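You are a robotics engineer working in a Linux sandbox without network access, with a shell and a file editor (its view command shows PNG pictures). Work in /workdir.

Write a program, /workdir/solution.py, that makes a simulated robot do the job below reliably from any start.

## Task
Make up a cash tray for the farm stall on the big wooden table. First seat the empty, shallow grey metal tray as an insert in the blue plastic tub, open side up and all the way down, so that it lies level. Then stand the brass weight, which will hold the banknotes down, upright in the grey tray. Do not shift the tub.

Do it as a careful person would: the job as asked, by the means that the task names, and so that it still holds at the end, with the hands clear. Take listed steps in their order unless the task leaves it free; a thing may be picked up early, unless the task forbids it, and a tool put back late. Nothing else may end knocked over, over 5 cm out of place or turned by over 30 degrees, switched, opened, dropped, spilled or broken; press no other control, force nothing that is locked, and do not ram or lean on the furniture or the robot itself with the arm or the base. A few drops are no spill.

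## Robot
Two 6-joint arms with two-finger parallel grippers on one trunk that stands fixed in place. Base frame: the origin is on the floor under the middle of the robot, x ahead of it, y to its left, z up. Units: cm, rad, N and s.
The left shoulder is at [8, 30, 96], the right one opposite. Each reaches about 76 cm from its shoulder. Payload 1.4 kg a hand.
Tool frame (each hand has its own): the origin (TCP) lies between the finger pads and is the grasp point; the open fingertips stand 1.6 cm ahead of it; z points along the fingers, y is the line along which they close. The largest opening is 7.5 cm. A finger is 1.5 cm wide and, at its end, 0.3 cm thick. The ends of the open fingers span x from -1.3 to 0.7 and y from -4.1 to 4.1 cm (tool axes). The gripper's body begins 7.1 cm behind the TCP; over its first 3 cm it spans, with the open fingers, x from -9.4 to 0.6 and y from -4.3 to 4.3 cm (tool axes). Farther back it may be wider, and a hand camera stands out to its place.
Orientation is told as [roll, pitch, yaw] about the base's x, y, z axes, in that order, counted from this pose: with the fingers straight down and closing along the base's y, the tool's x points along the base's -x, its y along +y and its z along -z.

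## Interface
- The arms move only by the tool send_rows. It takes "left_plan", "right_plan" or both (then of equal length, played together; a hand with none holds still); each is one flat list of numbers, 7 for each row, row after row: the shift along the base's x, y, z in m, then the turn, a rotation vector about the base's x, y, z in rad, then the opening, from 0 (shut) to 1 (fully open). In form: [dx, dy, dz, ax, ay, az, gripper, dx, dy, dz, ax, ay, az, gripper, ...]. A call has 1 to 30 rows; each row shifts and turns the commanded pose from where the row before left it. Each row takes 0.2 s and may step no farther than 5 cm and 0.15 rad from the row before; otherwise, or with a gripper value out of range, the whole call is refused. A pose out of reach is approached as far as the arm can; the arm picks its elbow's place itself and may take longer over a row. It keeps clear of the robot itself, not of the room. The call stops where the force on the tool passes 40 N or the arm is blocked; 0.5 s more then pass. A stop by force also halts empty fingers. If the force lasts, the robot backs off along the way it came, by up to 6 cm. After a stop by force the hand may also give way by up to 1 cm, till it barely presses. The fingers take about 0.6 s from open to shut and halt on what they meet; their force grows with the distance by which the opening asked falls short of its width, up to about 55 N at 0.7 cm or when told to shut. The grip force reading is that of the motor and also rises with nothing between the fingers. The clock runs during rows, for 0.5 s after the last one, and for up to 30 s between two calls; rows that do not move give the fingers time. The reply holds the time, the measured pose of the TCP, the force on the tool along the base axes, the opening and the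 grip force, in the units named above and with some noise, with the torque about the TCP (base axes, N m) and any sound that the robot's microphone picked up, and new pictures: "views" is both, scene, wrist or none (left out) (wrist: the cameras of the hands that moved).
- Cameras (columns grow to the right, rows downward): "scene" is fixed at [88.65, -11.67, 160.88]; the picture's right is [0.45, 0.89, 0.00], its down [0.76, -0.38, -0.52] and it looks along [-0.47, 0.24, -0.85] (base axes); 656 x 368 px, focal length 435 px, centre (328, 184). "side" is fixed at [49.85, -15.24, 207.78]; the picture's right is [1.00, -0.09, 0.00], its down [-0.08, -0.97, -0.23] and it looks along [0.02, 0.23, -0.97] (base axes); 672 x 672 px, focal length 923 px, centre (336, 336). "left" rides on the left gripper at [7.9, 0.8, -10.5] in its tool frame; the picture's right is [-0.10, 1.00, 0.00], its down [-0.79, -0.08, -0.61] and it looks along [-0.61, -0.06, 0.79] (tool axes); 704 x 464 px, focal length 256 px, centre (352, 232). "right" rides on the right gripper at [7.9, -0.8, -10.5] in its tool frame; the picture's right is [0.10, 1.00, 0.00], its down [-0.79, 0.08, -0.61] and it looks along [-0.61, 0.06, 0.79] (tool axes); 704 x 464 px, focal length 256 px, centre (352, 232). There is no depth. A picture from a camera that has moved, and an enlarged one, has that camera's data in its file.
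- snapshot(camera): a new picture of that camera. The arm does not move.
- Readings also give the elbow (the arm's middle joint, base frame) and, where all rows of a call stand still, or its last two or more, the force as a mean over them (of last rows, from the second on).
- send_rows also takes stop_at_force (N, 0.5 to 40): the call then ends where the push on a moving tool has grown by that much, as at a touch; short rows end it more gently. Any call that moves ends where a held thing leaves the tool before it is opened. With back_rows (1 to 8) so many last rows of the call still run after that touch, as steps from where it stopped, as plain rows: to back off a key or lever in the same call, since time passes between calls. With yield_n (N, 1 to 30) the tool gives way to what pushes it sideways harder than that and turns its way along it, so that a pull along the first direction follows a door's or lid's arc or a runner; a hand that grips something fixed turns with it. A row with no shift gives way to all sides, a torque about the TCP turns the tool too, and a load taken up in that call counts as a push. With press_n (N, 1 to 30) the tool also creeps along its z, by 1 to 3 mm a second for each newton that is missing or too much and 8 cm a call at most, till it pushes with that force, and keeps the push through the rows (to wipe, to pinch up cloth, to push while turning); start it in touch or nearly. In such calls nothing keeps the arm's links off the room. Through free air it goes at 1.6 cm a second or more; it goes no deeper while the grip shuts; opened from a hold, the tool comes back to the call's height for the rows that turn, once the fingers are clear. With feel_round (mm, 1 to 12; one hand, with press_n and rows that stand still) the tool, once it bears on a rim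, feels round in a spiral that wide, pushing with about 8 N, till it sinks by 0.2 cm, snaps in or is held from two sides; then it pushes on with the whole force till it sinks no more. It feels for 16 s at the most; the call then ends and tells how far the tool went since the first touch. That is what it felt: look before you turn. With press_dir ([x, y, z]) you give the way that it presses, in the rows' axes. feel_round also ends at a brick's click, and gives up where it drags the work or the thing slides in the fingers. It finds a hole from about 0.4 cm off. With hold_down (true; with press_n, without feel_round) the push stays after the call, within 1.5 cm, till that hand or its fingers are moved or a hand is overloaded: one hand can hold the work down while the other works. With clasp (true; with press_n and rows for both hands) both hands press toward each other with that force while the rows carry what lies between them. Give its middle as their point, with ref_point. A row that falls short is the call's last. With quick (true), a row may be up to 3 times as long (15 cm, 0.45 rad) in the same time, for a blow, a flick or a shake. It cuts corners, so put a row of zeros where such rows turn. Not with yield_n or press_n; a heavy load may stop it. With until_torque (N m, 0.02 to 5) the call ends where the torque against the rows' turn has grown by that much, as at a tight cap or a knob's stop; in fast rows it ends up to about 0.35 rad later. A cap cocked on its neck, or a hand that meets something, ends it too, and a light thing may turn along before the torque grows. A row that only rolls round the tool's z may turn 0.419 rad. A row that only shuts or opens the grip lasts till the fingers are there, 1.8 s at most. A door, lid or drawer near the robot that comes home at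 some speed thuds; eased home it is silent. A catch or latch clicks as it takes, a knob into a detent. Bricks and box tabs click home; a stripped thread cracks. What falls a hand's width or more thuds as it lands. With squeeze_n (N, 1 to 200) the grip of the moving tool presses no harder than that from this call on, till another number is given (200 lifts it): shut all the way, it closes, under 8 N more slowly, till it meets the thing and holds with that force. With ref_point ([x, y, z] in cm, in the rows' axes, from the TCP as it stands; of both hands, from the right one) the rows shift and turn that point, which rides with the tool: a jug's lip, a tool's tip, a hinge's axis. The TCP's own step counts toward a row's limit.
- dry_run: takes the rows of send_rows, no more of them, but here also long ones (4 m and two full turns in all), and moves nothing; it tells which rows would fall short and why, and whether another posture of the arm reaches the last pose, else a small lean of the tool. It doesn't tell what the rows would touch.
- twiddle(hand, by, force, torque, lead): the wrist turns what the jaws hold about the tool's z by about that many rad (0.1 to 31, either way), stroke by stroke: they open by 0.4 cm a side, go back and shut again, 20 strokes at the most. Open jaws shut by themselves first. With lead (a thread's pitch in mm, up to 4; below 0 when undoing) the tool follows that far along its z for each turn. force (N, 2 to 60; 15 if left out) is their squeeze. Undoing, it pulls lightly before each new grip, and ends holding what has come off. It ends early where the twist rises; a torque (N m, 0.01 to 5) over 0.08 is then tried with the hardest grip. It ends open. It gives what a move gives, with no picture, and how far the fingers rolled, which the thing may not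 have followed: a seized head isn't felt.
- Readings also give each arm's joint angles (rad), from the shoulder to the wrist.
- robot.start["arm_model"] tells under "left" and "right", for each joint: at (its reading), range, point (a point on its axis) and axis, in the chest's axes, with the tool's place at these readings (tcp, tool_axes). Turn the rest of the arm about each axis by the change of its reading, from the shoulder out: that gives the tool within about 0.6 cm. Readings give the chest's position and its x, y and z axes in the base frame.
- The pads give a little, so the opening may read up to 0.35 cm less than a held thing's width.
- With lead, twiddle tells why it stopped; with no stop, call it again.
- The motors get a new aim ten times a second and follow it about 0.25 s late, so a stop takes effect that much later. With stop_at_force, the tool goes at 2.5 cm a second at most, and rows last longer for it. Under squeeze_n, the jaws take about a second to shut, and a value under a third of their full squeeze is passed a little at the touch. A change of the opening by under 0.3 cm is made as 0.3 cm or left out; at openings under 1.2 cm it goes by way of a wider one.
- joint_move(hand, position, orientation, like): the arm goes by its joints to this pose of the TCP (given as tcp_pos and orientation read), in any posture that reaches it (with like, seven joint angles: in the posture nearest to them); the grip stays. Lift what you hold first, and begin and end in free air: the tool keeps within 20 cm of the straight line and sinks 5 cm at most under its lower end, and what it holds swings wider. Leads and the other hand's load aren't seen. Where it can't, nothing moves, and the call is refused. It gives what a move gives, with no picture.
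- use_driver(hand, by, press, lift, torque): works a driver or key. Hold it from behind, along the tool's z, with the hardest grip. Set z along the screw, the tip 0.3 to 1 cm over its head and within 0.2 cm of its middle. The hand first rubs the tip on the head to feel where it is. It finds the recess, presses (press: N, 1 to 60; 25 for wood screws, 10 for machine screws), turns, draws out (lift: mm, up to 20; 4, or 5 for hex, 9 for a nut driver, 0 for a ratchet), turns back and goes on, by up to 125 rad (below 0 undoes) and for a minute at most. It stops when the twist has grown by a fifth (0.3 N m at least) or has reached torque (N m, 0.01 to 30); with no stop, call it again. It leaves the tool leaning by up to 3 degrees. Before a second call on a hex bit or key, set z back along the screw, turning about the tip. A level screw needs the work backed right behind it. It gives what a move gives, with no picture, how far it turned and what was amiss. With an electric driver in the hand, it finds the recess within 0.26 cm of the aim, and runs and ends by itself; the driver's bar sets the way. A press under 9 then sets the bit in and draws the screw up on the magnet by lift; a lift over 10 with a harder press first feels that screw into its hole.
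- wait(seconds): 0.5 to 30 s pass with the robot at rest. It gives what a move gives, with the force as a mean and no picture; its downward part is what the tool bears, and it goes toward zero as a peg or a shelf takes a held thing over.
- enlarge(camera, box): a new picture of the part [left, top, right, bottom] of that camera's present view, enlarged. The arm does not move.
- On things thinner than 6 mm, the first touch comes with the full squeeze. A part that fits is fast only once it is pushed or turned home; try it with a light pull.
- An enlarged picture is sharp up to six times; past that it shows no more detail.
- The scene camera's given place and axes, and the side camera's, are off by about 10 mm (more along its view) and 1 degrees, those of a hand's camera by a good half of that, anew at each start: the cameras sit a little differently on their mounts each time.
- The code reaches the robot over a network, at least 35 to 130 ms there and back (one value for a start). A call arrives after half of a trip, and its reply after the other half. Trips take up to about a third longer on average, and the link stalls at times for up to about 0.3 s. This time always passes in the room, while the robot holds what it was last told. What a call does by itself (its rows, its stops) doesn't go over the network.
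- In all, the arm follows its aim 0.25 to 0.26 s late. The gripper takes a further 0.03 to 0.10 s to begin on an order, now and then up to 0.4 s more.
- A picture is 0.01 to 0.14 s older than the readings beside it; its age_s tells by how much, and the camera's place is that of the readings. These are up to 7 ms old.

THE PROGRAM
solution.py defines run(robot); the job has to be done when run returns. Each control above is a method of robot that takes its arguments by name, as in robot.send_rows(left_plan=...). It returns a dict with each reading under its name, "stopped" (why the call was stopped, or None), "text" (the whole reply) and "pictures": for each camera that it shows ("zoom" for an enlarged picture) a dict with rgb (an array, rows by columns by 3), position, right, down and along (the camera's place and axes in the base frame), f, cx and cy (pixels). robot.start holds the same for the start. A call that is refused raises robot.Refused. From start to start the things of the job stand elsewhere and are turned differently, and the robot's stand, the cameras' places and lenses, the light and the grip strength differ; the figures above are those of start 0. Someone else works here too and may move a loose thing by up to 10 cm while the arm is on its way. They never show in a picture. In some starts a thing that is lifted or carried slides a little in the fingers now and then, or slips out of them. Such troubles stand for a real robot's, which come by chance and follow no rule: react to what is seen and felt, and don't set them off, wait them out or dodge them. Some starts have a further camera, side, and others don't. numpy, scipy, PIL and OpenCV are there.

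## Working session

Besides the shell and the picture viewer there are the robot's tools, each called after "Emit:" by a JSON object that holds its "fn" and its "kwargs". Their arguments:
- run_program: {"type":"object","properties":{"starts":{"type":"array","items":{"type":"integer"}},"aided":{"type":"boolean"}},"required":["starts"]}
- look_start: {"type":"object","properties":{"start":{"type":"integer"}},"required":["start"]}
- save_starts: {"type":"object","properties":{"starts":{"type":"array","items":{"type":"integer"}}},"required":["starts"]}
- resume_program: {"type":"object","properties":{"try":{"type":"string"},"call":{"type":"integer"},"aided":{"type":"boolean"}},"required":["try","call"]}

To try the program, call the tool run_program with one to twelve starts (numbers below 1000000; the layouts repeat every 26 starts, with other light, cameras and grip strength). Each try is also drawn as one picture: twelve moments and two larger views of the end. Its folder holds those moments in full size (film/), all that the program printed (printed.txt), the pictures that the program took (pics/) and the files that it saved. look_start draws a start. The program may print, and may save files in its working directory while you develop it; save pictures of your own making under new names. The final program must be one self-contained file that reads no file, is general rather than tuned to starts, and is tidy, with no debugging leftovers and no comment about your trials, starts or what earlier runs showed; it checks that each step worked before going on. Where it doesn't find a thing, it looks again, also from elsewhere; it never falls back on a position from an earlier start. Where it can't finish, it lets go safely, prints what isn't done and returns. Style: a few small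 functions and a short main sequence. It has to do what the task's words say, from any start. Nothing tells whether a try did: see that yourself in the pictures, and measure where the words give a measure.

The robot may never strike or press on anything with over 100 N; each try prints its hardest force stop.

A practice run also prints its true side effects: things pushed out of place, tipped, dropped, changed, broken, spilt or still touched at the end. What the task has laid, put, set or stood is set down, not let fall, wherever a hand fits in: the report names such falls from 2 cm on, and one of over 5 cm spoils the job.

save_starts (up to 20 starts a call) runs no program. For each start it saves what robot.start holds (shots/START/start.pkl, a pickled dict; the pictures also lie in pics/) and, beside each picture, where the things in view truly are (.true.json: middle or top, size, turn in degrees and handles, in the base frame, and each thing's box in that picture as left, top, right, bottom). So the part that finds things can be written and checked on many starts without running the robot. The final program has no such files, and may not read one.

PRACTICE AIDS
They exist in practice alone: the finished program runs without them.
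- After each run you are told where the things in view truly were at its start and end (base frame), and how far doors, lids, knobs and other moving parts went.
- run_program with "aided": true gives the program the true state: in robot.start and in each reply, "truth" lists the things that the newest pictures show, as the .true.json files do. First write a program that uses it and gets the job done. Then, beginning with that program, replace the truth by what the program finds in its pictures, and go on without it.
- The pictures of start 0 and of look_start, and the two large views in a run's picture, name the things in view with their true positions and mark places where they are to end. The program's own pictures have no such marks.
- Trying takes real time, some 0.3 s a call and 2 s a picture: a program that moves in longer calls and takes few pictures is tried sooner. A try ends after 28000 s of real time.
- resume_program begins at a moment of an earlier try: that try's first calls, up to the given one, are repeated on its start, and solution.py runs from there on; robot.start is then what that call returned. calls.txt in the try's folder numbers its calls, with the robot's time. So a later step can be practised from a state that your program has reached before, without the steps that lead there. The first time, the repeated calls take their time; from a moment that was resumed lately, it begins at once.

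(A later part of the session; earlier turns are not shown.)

```bash
cd /workdir; python3 - <<'EOF'
import cv2,numpy as np
ims=[]
for s in (27,31,32,33,35,36):
    im=cv2.imread(f'runs/014_start{s}/film.png'); h=im.shape[0]
    ims.append(im[h-400:h,0:640])
cv2.imwrite('/tmp/m.png',np.vstack([np.hstack(ims[:2]),np.hstack(ims[2:4]),np.hstack(ims[4:])]))
EOF
for s in 27 31 32 33 35 36; do echo == $s; grep -E "INJECT|EXAMINE|PLAN|PRINT|grip" runs/014_start$s/out.txt | cut -c1-175 | awk '!s[substr($0,1,7) substr($0,18)]++' | head -42; done
```

```text
== 27
PLAN tray call 24 left tcp [-7.3 0.0 2.2] r=53.3 yaw,lean,tilt=[-11 25 0] m=5.9 -> rest [0.7 0.0 0.4] tip 0 cpu 0.1
PRINT the tray is not where it was; looking again
EXAMINE call 37 tray [52.87 38.45 80.00] yaw 84.3 tilt 0.0 | err [0.17 -0.25 0.00] yaw 0.3 T tilt 0 axis [0.00 0.00 1.00] cpu 0.9
PLAN tray call 37 left tcp [-7.3 0.0 2.2] r=46.1 yaw,lean,tilt=[-7 25 0] m=12.9 -> rest [0.7 -0.0 0.4] tip 0 cpu 0.1
   grip 0 -> 0.25 drift [-0.04 0.06 -0.11][0.0 0.1 0.1] at z=82.13
PLAN tray call 70 left tcp [-7.3 0.1 2.2] r=46.2 yaw,lean,tilt=[-7 26 1] m=9.9 -> rest [0.7 -0.0 0.4] tip 0 cpu 0.1 r=53.8 yaw,lean,tilt=[-8 25 1] m=5.1
PRINT the tray slipped out of the fingers; looking again
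   grip 1.0 -> 1.0 drift [0.01 0.03 -0.01][0.0 0.1 0.1] at z=91.55
EXAMINE call 81 tray [55.80 27.57 80.00] yaw 77.1 tilt 0.0 | err [0.10 -0.23 0.00] yaw 0.1 T tilt 0 axis [0.00 0.00 1.00] cpu 1.2
PLAN tray call 81 left tcp [7.3 0.0 2.2] r=51.6 yaw,lean,tilt=[-18 35 0] m=10.8 -> rest [-0.7 0.0 0.4] tip 0 cpu 0.2
   grip 0 -> 0.25 drift [-0.02 0.12 -0.05][-0.1 -0.0 0.0] at z=82.13
PLAN tray call 117 left tcp [7.3 0.0 2.1] r=51.5 yaw,lean,tilt=[-18 34 -1] m=8.2 -> rest [-0.7 0.0 0.4] tip 0 cpu 0.1 r=57.6 yaw,lean,tilt=[-21 34 -1] m=4.8
   grip 0.9 -> 0.9 drift [0.03 0.09 -0.01][-0.0 0.0 0.1] at z=82.68
PRINT the tray is in the tub
PLAN weight call 147 left tcp [0.0 0.0 2.4] r=59.3 yaw,lean,tilt=[-4 40 -0] m=5.4 -> rest [0.0 0.0 0.3] tip 0 cpu 0.3
   grip 0 -> 4.2 drift [0.08 0.12 -0.04][-0.2 0.0 0.1] at z=82.30
PLAN weight call 182 left tcp [-0.0 -0.0 2.3] r=59.5 yaw,lean,tilt=[-4 40 -0] m=3.0 -> rest [0.0 0.0 0.3] tip 0 cpu 0.1 r=55.5 yaw,lean,tilt=[-8 40 -1] m=8.9
   grip 7.5 -> 7.5 drift [1.43 -0.64 2.29][-2.0 -4.5 -0.1] at z=93.36
INJECT weight [56.4  6.7 88. ]
PRINT the weight was dropped for practice; looking again
   grip 7.5 -> 7.5 drift [0.01 0.00 0.02][0.0 0.0 0.0] at z=95.89
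EXAMINE call 197 weight [55.91 4.06 82.90] yaw -81.5 tilt 90.0 | err [0.05 -0.06 0.00] yaw 88.5 T tilt 90 axis [0.15 -0.99 0.00] cpu 1.0
PRINT no grasp takes the lying weight; looking again
EXAMINE call 201 weight [55.92 4.07 82.90] yaw -81.4 tilt 90.0 | err [0.06 -0.05 0.00] yaw 88.6 T tilt 90 axis [0.15 -0.99 0.00] cpu 1.0
EXAMINE call 205 weight [55.93 4.07 82.90] yaw -81.7 tilt 90.0 | err [0.05 -0.05 0.00] yaw 88.3 T tilt 90 axis [0.14 -0.99 0.00] cpu 1.0
EXAMINE call 209 weight [55.92 4.07 82.90] yaw -81.3 tilt 90.0 | err [0.07 -0.05 0.00] yaw 88.7 T tilt 90 axis [0.15 -0.99 0.00] cpu 1.0
EXAMINE call 217 weight [55.92 4.06 82.90] yaw -81.6 tilt 90.0 | err [0.05 -0.05 0.00] yaw 88.4 T tilt 90 axis [0.15 -0.99 0.00] cpu 0.9
EXAMINE call 221 weight [55.92 4.06 82.90] yaw -81.7 tilt 90.0 | err [0.05 -0.06 0.00] yaw 88.3 T tilt 90 axis [0.14 -0.99 0.00] cpu 1.0
EXAMINE call 225 weight [55.92 4.06 82.90] yaw -81.6 tilt 90.0 | err [0.05 -0.06 0.00] yaw 88.4 T tilt 90 axis [0.15 -0.99 0.00] cpu 1.1
EXAMINE call 229 weight [55.92 4.07 82.90] yaw -81.5 tilt 90.0 | err [0.06 -0.05 0.00] yaw 88.5 T tilt 90 axis [0.15 -0.99 0.00] cpu 1.1
EXAMINE call 233 weight [55.92 4.06 82.90] yaw -81.6 tilt 90.0 | err [0.05 -0.06 0.00] yaw 88.4 T tilt 90 axis [0.15 -0.99 0.00] cpu 1.0
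EXAMINE call 237 weight [55.92 4.07 82.90] yaw -81.6 tilt 90.0 | err [0.05 -0.05 0.00] yaw 88.4 T tilt 90 axis [0.15 -0.99 0.00] cpu 1.1
PRINT the weight could not be set in the tray (no grasp takes the lying weight); not done: the weight in the tray
== 31
PLAN tray call 24 left tcp [7.3 0.0 2.2] r=51.4 yaw,lean,tilt=[0 25 -0] m=7.5 -> rest [-0.7 0.0 0.4] tip 0 cpu 0.1
PRINT the tray is not where it was; looking again
EXAMINE call 37 tray [60.17 32.52 80.00] yaw 108.2 tilt 0.0 | err [-1.03 0.12 0.00] yaw 0.2 T tilt 0 axis [0.00 0.00 1.00] cpu 1.1
PLAN tray call 37 left tcp [7.3 0.0 2.2] r=52.7 yaw,lean,tilt=[8 25 0] m=6.1 -> rest [-0.7 0.0 0.4] tip 0 cpu 0.1
   grip 0 -> 0.25 drift [0.01 -0.03 -0.01][-0.1 -0.1 0.1] at z=82.28
PLAN tray call 72 left tcp [7.4 0.1 2.4] r=52.8 yaw,lean,tilt=[6 25 -0] m=3.0 -> rest [-0.7 0.0 0.4] tip 0 cpu 0.1 r=51.9 yaw,lean,tilt=[7 24 -0] m=5.9
   grip 7.5 -> 7.48 drift [0.24 -0.16 0.47][-0.1 -0.6 -0.0] at z=90.63
INJECT tray [55.8 10.3 88. ]
PRINT the tray was dropped for practice; looking again
   grip 7.5 -> 7.48 drift [0.01 0.00 0.01][0.0 0.0 0.0] at z=94.98
EXAMINE call 87 tray [54.09 5.48 80.40] yaw 83.7 tilt 0.0 | err [-2.51 -5.32 -5.10] yaw 0.7 T tilt 0 axis [0.00 0.00 1.00] cpu 1.2
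PLAN tray call 87 left tcp [7.3 0.0 2.2] r=51.8 yaw,lean,tilt=[13 25 0] m=6.2 -> rest [-0.7 0.0 0.4] tip 0 cpu 0.2
EXAMINE call 100 tray [54.09 5.49 80.40] yaw 83.7 tilt 0.0 | err [-2.51 -5.31 -5.10] yaw 0.7 T tilt 0 axis [0.00 0.00 1.00] cpu 1.1
PLAN tray call 100 left tcp [7.3 0.0 2.2] r=51.8 yaw,lean,tilt=[13 25 0] m=6.3 -> rest [-0.7 0.0 0.4] tip 0 cpu 0.2
EXAMINE call 113 tray [54.08 5.45 80.40] yaw 83.7 tilt 0.0 | err [-2.52 -5.35 -5.10] yaw 0.7 T tilt 0 axis [0.00 0.00 1.00] cpu 1.1
PLAN tray call 113 left tcp [7.3 0.0 2.2] r=51.8 yaw,lean,tilt=[13 25 0] m=6.2 -> rest [-0.7 0.0 0.4] tip 0 cpu 0.2
EXAMINE call 125 tray [54.08 5.49 80.40] yaw 83.8 tilt 0.0 | err [-2.52 -5.31 -5.10] yaw 0.8 T tilt 0 axis [0.00 0.00 1.00] cpu 1.2
PLAN tray call 125 left tcp [7.3 0.0 2.2] r=51.8 yaw,lean,tilt=[13 25 0] m=6.3 -> rest [-0.7 0.0 0.4] tip 0 cpu 0.2
EXAMINE call 138 tray [54.08 5.43 80.40] yaw 83.7 tilt 0.0 | err [-2.52 -5.37 -5.10] yaw 0.7 T tilt 0 axis [0.00 0.00 1.00] cpu 1.3
PLAN tray call 138 left tcp [7.3 0.0 2.2] r=51.8 yaw,lean,tilt=[13 25 0] m=6.2 -> rest [-0.7 0.0 0.4] tip 0 cpu 0.2
EXAMINE call 151 tray [54.08 5.44 80.40] yaw 83.7 tilt 0.0 | err [-2.52 -5.36 -5.10] yaw 0.7 T tilt 0 axis [0.00 0.00 1.00] cpu 1.2
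PLAN tray call 151 left tcp [7.3 0.0 2.2] r=51.8 yaw,lean,tilt=[13 25 0] m=6.2 -> rest [-0.7 0.0 0.4] tip 0 cpu 0.1
EXAMINE call 164 tray [54.08 5.48 80.40] yaw 83.8 tilt 0.0 | err [-2.52 -5.32 -5.10] yaw 0.8 T tilt 0 axis [0.00 0.00 1.00] cpu 1.2
PLAN tray call 164 left tcp [7.3 0.0 2.2] r=51.8 yaw,lean,tilt=[13 25 0] m=6.3 -> rest [-0.7 0.0 0.4] tip 0 cpu 0.1
EXAMINE call 177 tray [54.09 5.49 80.40] yaw 83.7 tilt 0.0 | err [-2.51 -5.31 -5.10] yaw 0.7 T tilt 0 axis [0.00 0.00 1.00] cpu 0.9
PLAN tray call 177 left tcp [7.3 0.0 2.2] r=51.8 yaw,lean,tilt=[13 25 0] m=6.3 -> rest [-0.7 0.0 0.4] tip 0 cpu 0.1
EXAMINE call 190 tray [54.07 5.46 80.40] yaw 83.8 tilt 0.0 | err [-2.53 -5.34 -5.10] yaw 0.8 T tilt 0 axis [0.00 0.00 1.00] cpu 0.9
PLAN tray call 190 left tcp [7.3 0.0 2.2] r=51.8 yaw,lean,tilt=[13 25 0] m=6.3 -> rest [-0.7 0.0 0.4] tip 0 cpu 0.1
EXAMINE call 203 tray [54.08 5.43 80.40] yaw 83.7 tilt 0.0 | err [-2.52 -5.37 -5.10] yaw 0.7 T tilt 0 axis [0.00 0.00 1.00] cpu 1.0
PLAN tray call 203 left tcp [7.3 0.0 2.2] r=51.8 yaw,lean,tilt=[13 25 0] m=6.2 -> rest [-0.7 0.0 0.4] tip 0 cpu 0.1
PRINT the tray could not be set in the tub (the tray is not where it was); not done: the tray in the tub, the weight in the tray
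== 32
PLAN tray call 24 left tcp [7.3 0.0 2.2] r=52.9 yaw,lean,tilt=[20 30 -0] m=8.5 -> rest [-0.7 0.0 0.4] tip 0 cpu 0.1
   grip 0 -> 0.25 drift [-0.03 -0.01 0.04][0.1 -0.0 -0.1] at z=82.32
PLAN tray call 55 left tcp [7.4 0.1 2.3] r=53.0 yaw,lean,tilt=[20 30 -0] m=5.7 -> rest [-0.7 -0.0 0.4] tip 0 cpu 0.0 r=56.2 yaw,lean,tilt=[15 30 -0] m=5.2
   grip 7.5 -> 7.5 drift [0.35 -0.20 0.43][-0.2 -0.8 -0.2] at z=90.43
INJECT tray [62.7 21.  88. ]
PRINT the tray was dropped for practice; looking again
   grip 7.5 -> 7.5 drift [0.00 0.01 -0.02][-0.0 0.1 -0.0] at z=93.24
EXAMINE call 70 tray [60.93 24.10 83.08] yaw 91.9 tilt 23.3 | err [-0.64 -0.30 0.10] yaw -0.1 T tilt 24 axis [0.03 0.39 0.92] cpu 1.3
PLAN tray call 70 left tcp [7.3 0.0 2.2] r=54.8 yaw,lean,tilt=[0 27 -23] m=5.4 -> rest [-0.7 -0.0 0.4] tip 0 cpu 0.1
   grip 0 -> 0.25 drift [0.08 0.07 0.03][0.0 -0.1 0.1] at z=82.24
PLAN tray call 106 left tcp [7.5 -0.0 2.3] r=54.9 yaw,lean,tilt=[-1 29 -25] m=5.2 -> rest [-0.7 -0.0 0.4] tip 0 cpu 0.1 r=56.3 yaw,lean,tilt=[17 30 -1] m=5.2
   grip 0.9 -> 0.9 drift [0.08 -0.07 -0.05][0.0 0.0 0.0] at z=82.65
PRINT the tray is in the tub
PLAN weight call 145 left tcp [0.0 0.0 2.4] r=61.2 yaw,lean,tilt=[0 45 -0] m=5.5 -> rest [0.0 0.0 0.3] tip 0 cpu 0.2
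   grip 0 -> 4.19 drift [-0.01 -0.01 0.00][0.0 0.0 0.0] at z=82.38
PLAN weight call 183 left tcp [0.1 -0.1 2.3] r=61.7 yaw,lean,tilt=[1 45 0] m=3.2 -> rest [0.0 0.0 0.3] tip 0 cpu 0.1 r=59.4 yaw,lean,tilt=[18 45 0] m=6.9
   grip 7.5 -> 7.5 drift [1.18 -0.50 3.15][-2.1 -5.7 -0.4] at z=92.26
INJECT weight [61.   7.8 87. ]
PRINT the weight was dropped for practice; looking again
   grip 7.5 -> 7.5 drift [0.01 0.00 0.01][-0.0 -0.0 -0.1] at z=95.72
EXAMINE call 200 weight [60.98 8.52 80.75] yaw -3.9 tilt 0.0 | err [-0.82 -0.18 -0.10] yaw -58.9 T tilt 0 axis [0.00 0.00 1.00] cpu 1.0
PLAN weight call 200 left tcp [0.0 0.0 2.4] r=59.0 yaw,lean,tilt=[17 40 0] m=5.4 -> rest [0.0 0.0 0.3] tip 0 cpu 0.1
PRINT the fingers did not get down to the weight; looking again
EXAMINE call 228 weight [60.99 8.52 80.75] yaw -3.9 tilt 0.0 | err [-0.81 -0.18 -0.10] yaw -58.9 T tilt 0 axis [0.00 0.00 1.00] cpu 1.0
PRINT the weight is in the tray
== 33
PLAN tray call 22 left tcp [7.3 0.0 2.1] r=45.0 yaw,lean,tilt=[-6 40 -0] m=20.8 -> rest [-0.7 0.0 0.4] tip 0 cpu 0.1
PRINT the tray is not where it was; looking again
EXAMINE call 35 tray [58.15 21.37 80.00] yaw 88.5 tilt 0.0 | err [0.75 -0.03 0.00] yaw -0.5 T tilt 0 axis [0.00 0.00 1.00] cpu 1.0
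PLAN tray call 35 left tcp [7.3 0.0 2.1] r=52.3 yaw,lean,tilt=[-0 40 0] m=13.7 -> rest [-0.7 0.0 0.4] tip 0 cpu 0.1
   grip 0 -> 0.26 drift [-0.14 0.01 -0.08][-0.1 0.2 -0.0] at z=81.97
PLAN tray call 67 left tcp [7.3 0.0 2.0] r=52.4 yaw,lean,tilt=[-0 39 -0] m=11.6 -> rest [-0.7 -0.0 0.4] tip 0 cpu 0.1 r=55.7 yaw,lean,tilt=[54 40 -1] m=4.9
   grip 7.5 -> 7.46 drift [0.56 -0.26 0.43][-0.6 -1.5 0.3] at z=90.66
INJECT tray [60.4  7.  88. ]
PRINT the tray was dropped for practice; looking again
   grip 7.5 -> 7.46 drift [0.00 -0.04 -0.01][-0.0 0.1 -0.0] at z=92.13
EXAMINE call 81 tray [64.89 10.17 83.42] yaw 118.9 tilt 33.9 | err [0.58 -0.06 0.25] yaw -0.1 T tilt 35 axis [0.48 0.28 0.83] cpu 1.4
PRINT no grasp brings the tray to its place; looking again
EXAMINE call 85 tray [64.89 10.17 83.42] yaw 118.9 tilt 33.9 | err [0.57 -0.05 0.25] yaw -0.1 T tilt 35 axis [0.48 0.28 0.83] cpu 1.3
EXAMINE call 89 tray [64.89 10.17 83.44] yaw 118.9 tilt 33.9 | err [0.58 -0.06 0.26] yaw -0.1 T tilt 35 axis [0.49 0.27 0.83] cpu 1.4
EXAMINE call 93 tray [64.89 10.17 83.42] yaw 118.9 tilt 33.9 | err [0.58 -0.06 0.25] yaw -0.1 T tilt 35 axis [0.49 0.27 0.83] cpu 1.3
EXAMINE call 97 tray [64.89 10.17 83.44] yaw 118.9 tilt 33.9 | err [0.58 -0.06 0.27] yaw -0.1 T tilt 35 axis [0.49 0.27 0.83] cpu 1.4
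EXAMINE call 101 tray [64.89 10.17 83.43] yaw 118.9 tilt 33.9 | err [0.58 -0.06 0.26] yaw -0.1 T tilt 35 axis [0.49 0.27 0.83] cpu 1.4
EXAMINE call 105 tray [64.89 10.17 83.42] yaw 118.9 tilt 33.9 | err [0.58 -0.06 0.25] yaw -0.1 T tilt 35 axis [0.48 0.28 0.83] cpu 1.4
EXAMINE call 109 tray [64.89 10.17 83.41] yaw 118.9 tilt 33.9 | err [0.57 -0.05 0.24] yaw -0.1 T tilt 35 axis [0.48 0.28 0.83] cpu 1.4
EXAMINE call 113 tray [64.90 10.16 83.42] yaw 118.9 tilt 33.9 | err [0.58 -0.06 0.25] yaw -0.1 T tilt 35 axis [0.48 0.28 0.83] cpu 1.4
EXAMINE call 117 tray [64.89 10.17 83.42] yaw 118.9 tilt 33.9 | err [0.58 -0.06 0.25] yaw -0.1 T tilt 35 axis [0.49 0.27 0.83] cpu 1.1
PRINT the tray could not be set in the tub (no grasp brings the tray to its place); not done: the tray in the tub, the weight in the tray
== 35
PLAN tray call 21 left tcp [-7.3 0.0 2.2] r=50.0 yaw,lean,tilt=[-13 25 -0] m=10.7 -> rest [-0.7 0.0 0.4] tip 0 cpu 0.1
   grip 0 -> 0.26 drift [-0.12 0.01 0.06][0.3 0.0 -0.0] at z=82.25
PLAN tray call 55 left tcp [-7.3 0.1 2.2] r=50.1 yaw,lean,tilt=[-13 25 0] m=6.9 -> rest [-0.7 -0.0 0.4] tip 0 cpu 0.1 r=50.6 yaw,lean,tilt=[-62 25 0] m=5.4
   grip 7.5 -> 7.5 drift [0.33 -0.19 -0.07][-0.5 -0.9 -0.1] at z=90.11
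INJECT tray [57.2  5.1 88. ]
PRINT the tray was dropped for practice; looking again
   grip 7.5 -> 7.5 drift [0.00 -0.01 0.01][-0.1 -0.1 0.0] at z=93.04
EXAMINE call 70 tray [55.94 2.74 80.40] yaw -1.6 tilt 0.0 | err [0.34 0.04 0.00] yaw -0.6 T tilt 0 axis [0.00 0.00 1.00] cpu 1.2
PLAN tray call 70 left tcp [-7.3 0.0 2.2] r=50.5 yaw,lean,tilt=[-59 20 0] m=4.9 -> rest [-0.7 0.0 0.4] tip 0 cpu 0.2
PRINT the fingers did not get down to the tray; looking again
EXAMINE call 96 tray [55.95 2.73 80.40] yaw -1.6 tilt 0.0 | err [0.35 0.13 0.00] yaw -0.6 T tilt 0 axis [0.00 0.00 1.00] cpu 1.3
PRINT the tray is in the tub
PLAN weight call 96 right tcp [0.0 0.0 2.4] r=51.2 yaw,lean,tilt=[-7 40 0] m=14.2 -> rest [0.0 0.0 0.3] tip 0 cpu 0.3
   grip 0 -> 4.23 drift [0.03 -0.02 -0.03][-0.0 0.0 -0.0] at z=82.46
PLAN weight call 129 right tcp [-0.1 -0.0 2.5] r=50.9 yaw,lean,tilt=[-7 39 -0] m=11.4 -> rest [0.0 0.0 0.3] tip 0 cpu 0.2 r=59.5 yaw,lean,tilt=[13 40 -0] m=5.2
   grip 7.5 -> 7.5 drift [1.24 0.31 2.80][1.5 -6.1 -0.1] at z=89.35
INJECT weight [ 57.6 -17.1  85. ]
PRINT the weight was dropped for practice; looking again
   grip 7.5 -> 7.5 drift [0.01 0.01 -0.01][-0.0 -0.0 0.1] at z=93.05
EXAMINE call 146 weight [59.53 -17.11 80.00] yaw 4.2 tilt 0.0 | err [0.13 0.19 -0.05] yaw -59.8 T tilt 0 axis [0.00 0.00 1.00] cpu 1.3
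PLAN weight call 146 right tcp [0.0 0.0 2.4] r=55.1 yaw,lean,tilt=[3 45 0] m=12.1 -> rest [0.0 0.0 0.3] tip 0 cpu 0.3
PRINT the fingers did not get down to the weight; looking again
EXAMINE call 174 weight [59.53 -17.11 80.00] yaw -2.7 tilt 0.0 | err [0.13 0.19 -0.05] yaw -66.7 T tilt 0 axis [0.00 0.00 1.00] cpu 1.2
PLAN weight call 174 right tcp [0.0 0.0 2.4] r=55.1 yaw,lean,tilt=[-16 40 0] m=10.1 -> rest [0.0 0.0 0.3] tip 0 cpu 0.3
EXAMINE call 202 weight [59.53 -17.11 80.00] yaw -2.9 tilt 0.0 | err [0.13 0.19 -0.05] yaw -66.9 T tilt 0 axis [0.00 0.00 1.00] cpu 1.0
PLAN weight call 202 right tcp [0.0 0.0 2.4] r=55.1 yaw,lean,tilt=[20 40 0] m=9.5 -> rest [0.0 0.0 0.3] tip 0 cpu 0.2
EXAMINE call 230 weight [59.53 -17.11 80.00] yaw 4.1 tilt 0.0 | err [0.13 0.19 -0.05] yaw -59.9 T tilt 0 axis [0.00 0.00 1.00] cpu 1.0
PLAN weight call 230 right tcp [0.0 0.0 2.4] r=55.1 yaw,lean,tilt=[-33 40 0] m=8.5 -> rest [0.0 0.0 0.3] tip 0 cpu 0.2
PLAN weight call 258 right tcp [0.0 0.0 2.4] r=55.1 yaw,lean,tilt=[39 40 0] m=6.8 -> rest [0.0 0.0 0.3] tip 0 cpu 0.3
PLAN weight call 286 right tcp [0.0 0.0 2.4] r=55.1 yaw,lean,tilt=[-57 50 0] m=5.8 -> rest [0.0 0.0 0.3] tip 0 cpu 0.3
EXAMINE call 314 weight [59.53 -17.11 80.00] yaw -2.8 tilt 0.0 | err [0.13 0.19 -0.05] yaw -66.8 T tilt 0 axis [0.00 0.00 1.00] cpu 1.1
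PLAN weight call 314 right tcp [0.0 0.0 2.4] r=55.1 yaw,lean,tilt=[56 45 0] m=4.8 -> rest [0.0 0.0 0.3] tip 0 cpu 0.3
EXAMINE call 342 weight [59.53 -17.11 80.00] yaw 4.1 tilt 0.0 | err [0.13 0.19 -0.05] yaw -59.9 T tilt 0 axis [0.00 0.00 1.00] cpu 0.9
PLAN weight call 342 right tcp [0.0 0.0 2.4] r=55.1 yaw,lean,tilt=[3 40 0] m=10.7 -> rest [-1.5 0.0 0.3] tip 0 cpu 0.3
EXAMINE call 370 weight [59.53 -17.11 80.00] yaw -2.7 tilt 0.0 | err [0.13 0.19 -0.05] yaw -66.7 T tilt 0 axis [0.00 0.00 1.00] cpu 1.1
PLAN weight call 370 right tcp [0.0 0.0 2.4] r=55.1 yaw,lean,tilt=[-16 40 0] m=10.4 -> rest [0.0 0.0 0.3] tip 0 cpu 0.3
EXAMINE call 398 weight [59.53 -17.11 80.00] yaw -2.9 tilt 0.0 | err [0.13 0.19 -0.05] yaw -66.9 T tilt 0 axis [0.00 0.00 1.00] cpu 1.1
PLAN weight call 398 right tcp [0.0 0.0 2.4] r=55.1 yaw,lean,tilt=[20 45 0] m=11.4 -> rest [0.0 0.0 0.3] tip 0 cpu 0.3
PLAN weight call 426 right tcp [0.0 0.0 2.4] r=55.1 yaw,lean,tilt=[-40 45 0] m=8.9 -> rest [0.0 0.0 0.3] tip 0 cpu 0.3
PRINT the weight could not be set in the tray (the fingers did not get down to the weight); not done: the weight in the tray
== 36
PLAN tray call 30 left tcp [-7.3 0.0 2.2] r=48.6 yaw,lean,tilt=[-31 20 -0] m=10.9 -> rest [0.7 -0.0 0.4] tip 0 cpu 0.1
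   grip 0 -> 0.24 drift [0.17 -0.02 0.07][-0.1 -0.5 0.2] at z=82.23
PLAN tray call 64 left tcp [-7.3 -0.1 2.3] r=48.8 yaw,lean,tilt=[-31 20 -0] m=6.5 -> rest [0.7 -0.0 0.4] tip 0 cpu 0.1 r=53.2 yaw,lean,tilt=[-37 20 -0] m=4.8
   grip 7.5 -> 7.5 drift [0.37 -0.29 0.46][-0.3 -1.0 -0.2] at z=90.86
INJECT tray [60.1 16.4 88. ]
PRINT the tray was dropped for practice; looking again
   grip 7.5 -> 7.5 drift [0.02 0.00 -0.02][0.0 0.0 0.0] at z=93.66
EXAMINE call 77 tray [59.25 17.91 83.00] yaw 22.4 tilt 31.1 | err [0.35 -0.21 0.16] yaw 0.4 T tilt 31 axis [-0.20 0.48 0.86] cpu 1.3
PLAN tray call 77 left tcp [-7.3 0.0 2.2] r=48.1 yaw,lean,tilt=[-51 56 -0] m=17.6 -> rest [0.7 0.0 0.4] tip 0 cpu 0.1
   grip 0 -> 0.24 drift [0.03 0.00 0.03][-0.4 -0.3 0.1] at z=84.94
PLAN tray call 108 left tcp [-7.3 -0.0 2.3] r=48.2 yaw,lean,tilt=[-52 57 -0] m=16.0 -> rest [0.7 0.0 0.4] tip 0 cpu 0.1 r=53.8 yaw,lean,tilt=[-38 25 -0] m=5.7
   grip 0.9 -> 0.9 drift [0.01 -0.01 0.01][0.0 0.0 0.0] at z=82.69
PRINT the tray is in the tub
PLAN weight call 143 right tcp [0.0 0.0 2.4] r=52.2 yaw,lean,tilt=[36 50 0] m=12.8 -> rest [-1.5 0.0 0.3] tip 0 cpu 0.2
   grip 0 -> 4.18 drift [0.05 0.00 -0.09][0.2 0.0 -0.3] at z=82.37
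PLAN weight call 179 right tcp [0.0 0.0 2.4] r=52.4 yaw,lean,tilt=[36 50 0] m=10.5 -> rest [-1.5 0.0 0.3] tip 0 cpu 0.1 r=62.7 yaw,lean,tilt=[-12 50 -0] m=5.5
   grip 7.5 -> 7.48 drift [1.16 0.54 1.27][1.6 -3.4 0.1] at z=91.87
INJECT weight [55.4 -4.2 88. ]
PRINT the weight was dropped for practice; looking again
   grip 7.5 -> 7.48 drift [0.00 0.00 0.00][0.1 -0.1 -0.0] at z=95.34
EXAMINE call 193 weight [58.73 -1.45 82.15] yaw -54.5 tilt 90.0 | err [0.55 0.05 -0.05] yaw -89.5 T tilt 90 axis [0.58 -0.81 0.00] cpu 1.0
PLAN standup left r=65.9 yaw,lean,tilt=[-22 42 20] m=3.5
   grip 0 -> 3.8 drift [-0.30 0.34 -0.33][0.9 1.1 0.4] at z=82.70
PRINT the weight slipped out of the fingers; looking again
   grip 3.56 -> 3.56 drift [0.00 0.00 0.00][0.0 0.0 0.0] at z=83.16
EXAMINE call 227 weight [58.27 -1.12 82.15] yaw -54.4 tilt 90.0 | err [0.49 0.08 0.05] yaw -89.4 T tilt 90 axis [0.58 -0.81 0.00] cpu 1.1
PLAN standup left r=65.3 yaw,lean,tilt=[-22 42 15] m=3.4
   grip 0 -> 2.54 drift [0.21 -0.12 0.29][-0.6 -0.8 -0.1] at z=82.91
   grip 2.12 -> 2.16 drift [-0.01 -0.02 0.00][0.0 0.0 0.0] at z=88.08
EXAMINE call 265 weight [58.14 -0.71 82.15] yaw -50.4 tilt 90.0 | err [0.52 0.02 -0.05] yaw 89.6 T tilt 90 axis [0.64 -0.77 0.00] cpu 1.0
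PLAN standup left r=65.1 yaw,lean,tilt=[-18 42 15] m=3.6
   grip 0 -> 2.54 drift [0.44 -0.05 0.27][-0.7 -1.2 -0.1] at z=82.83
   grip 1.0 -> 1.0 drift [-0.01 0.02 0.05][-0.0 0.1 -0.1] at z=89.72
EXAMINE call 305 weight [58.15 -0.23 82.15] yaw -48.5 tilt 90.0 | err [0.51 0.06 -0.05] yaw 89.5 T tilt 90 axis [0.66 -0.75 0.00] cpu 1.0
PLAN standup left r=65.0 yaw,lean,tilt=[-17 42 10] m=3.3
   grip 0 -> 2.56 drift [0.31 -0.28 0.40][-0.9 -0.6 -0.3] at z=82.99
   grip 2.44 -> 2.44 drift [0.00 0.00 0.09][-0.0 0.0 -0.0] at z=86.11
EXAMINE call 342 weight [57.45 0.37 82.15] yaw -46.9 tilt 90.0 | err [0.56 0.02 0.05] yaw -89.9 T tilt 90 axis [0.68 -0.73 0.00] cpu 0.9
PLAN standup right r=60.8 yaw,lean,tilt=[-73 30 20] m=2.7
PRINT the fingers did not get down to the weight; looking again
EXAMINE call 370 weight [57.45 0.37 82.15] yaw -46.9 tilt 90.0 | err [0.56 0.02 0.05] yaw -89.9 T tilt 90 axis [0.68 -0.73 0.00] cpu 1.0
PLAN standup left r=64.1 yaw,lean,tilt=[-16 42 5] m=3.6
```

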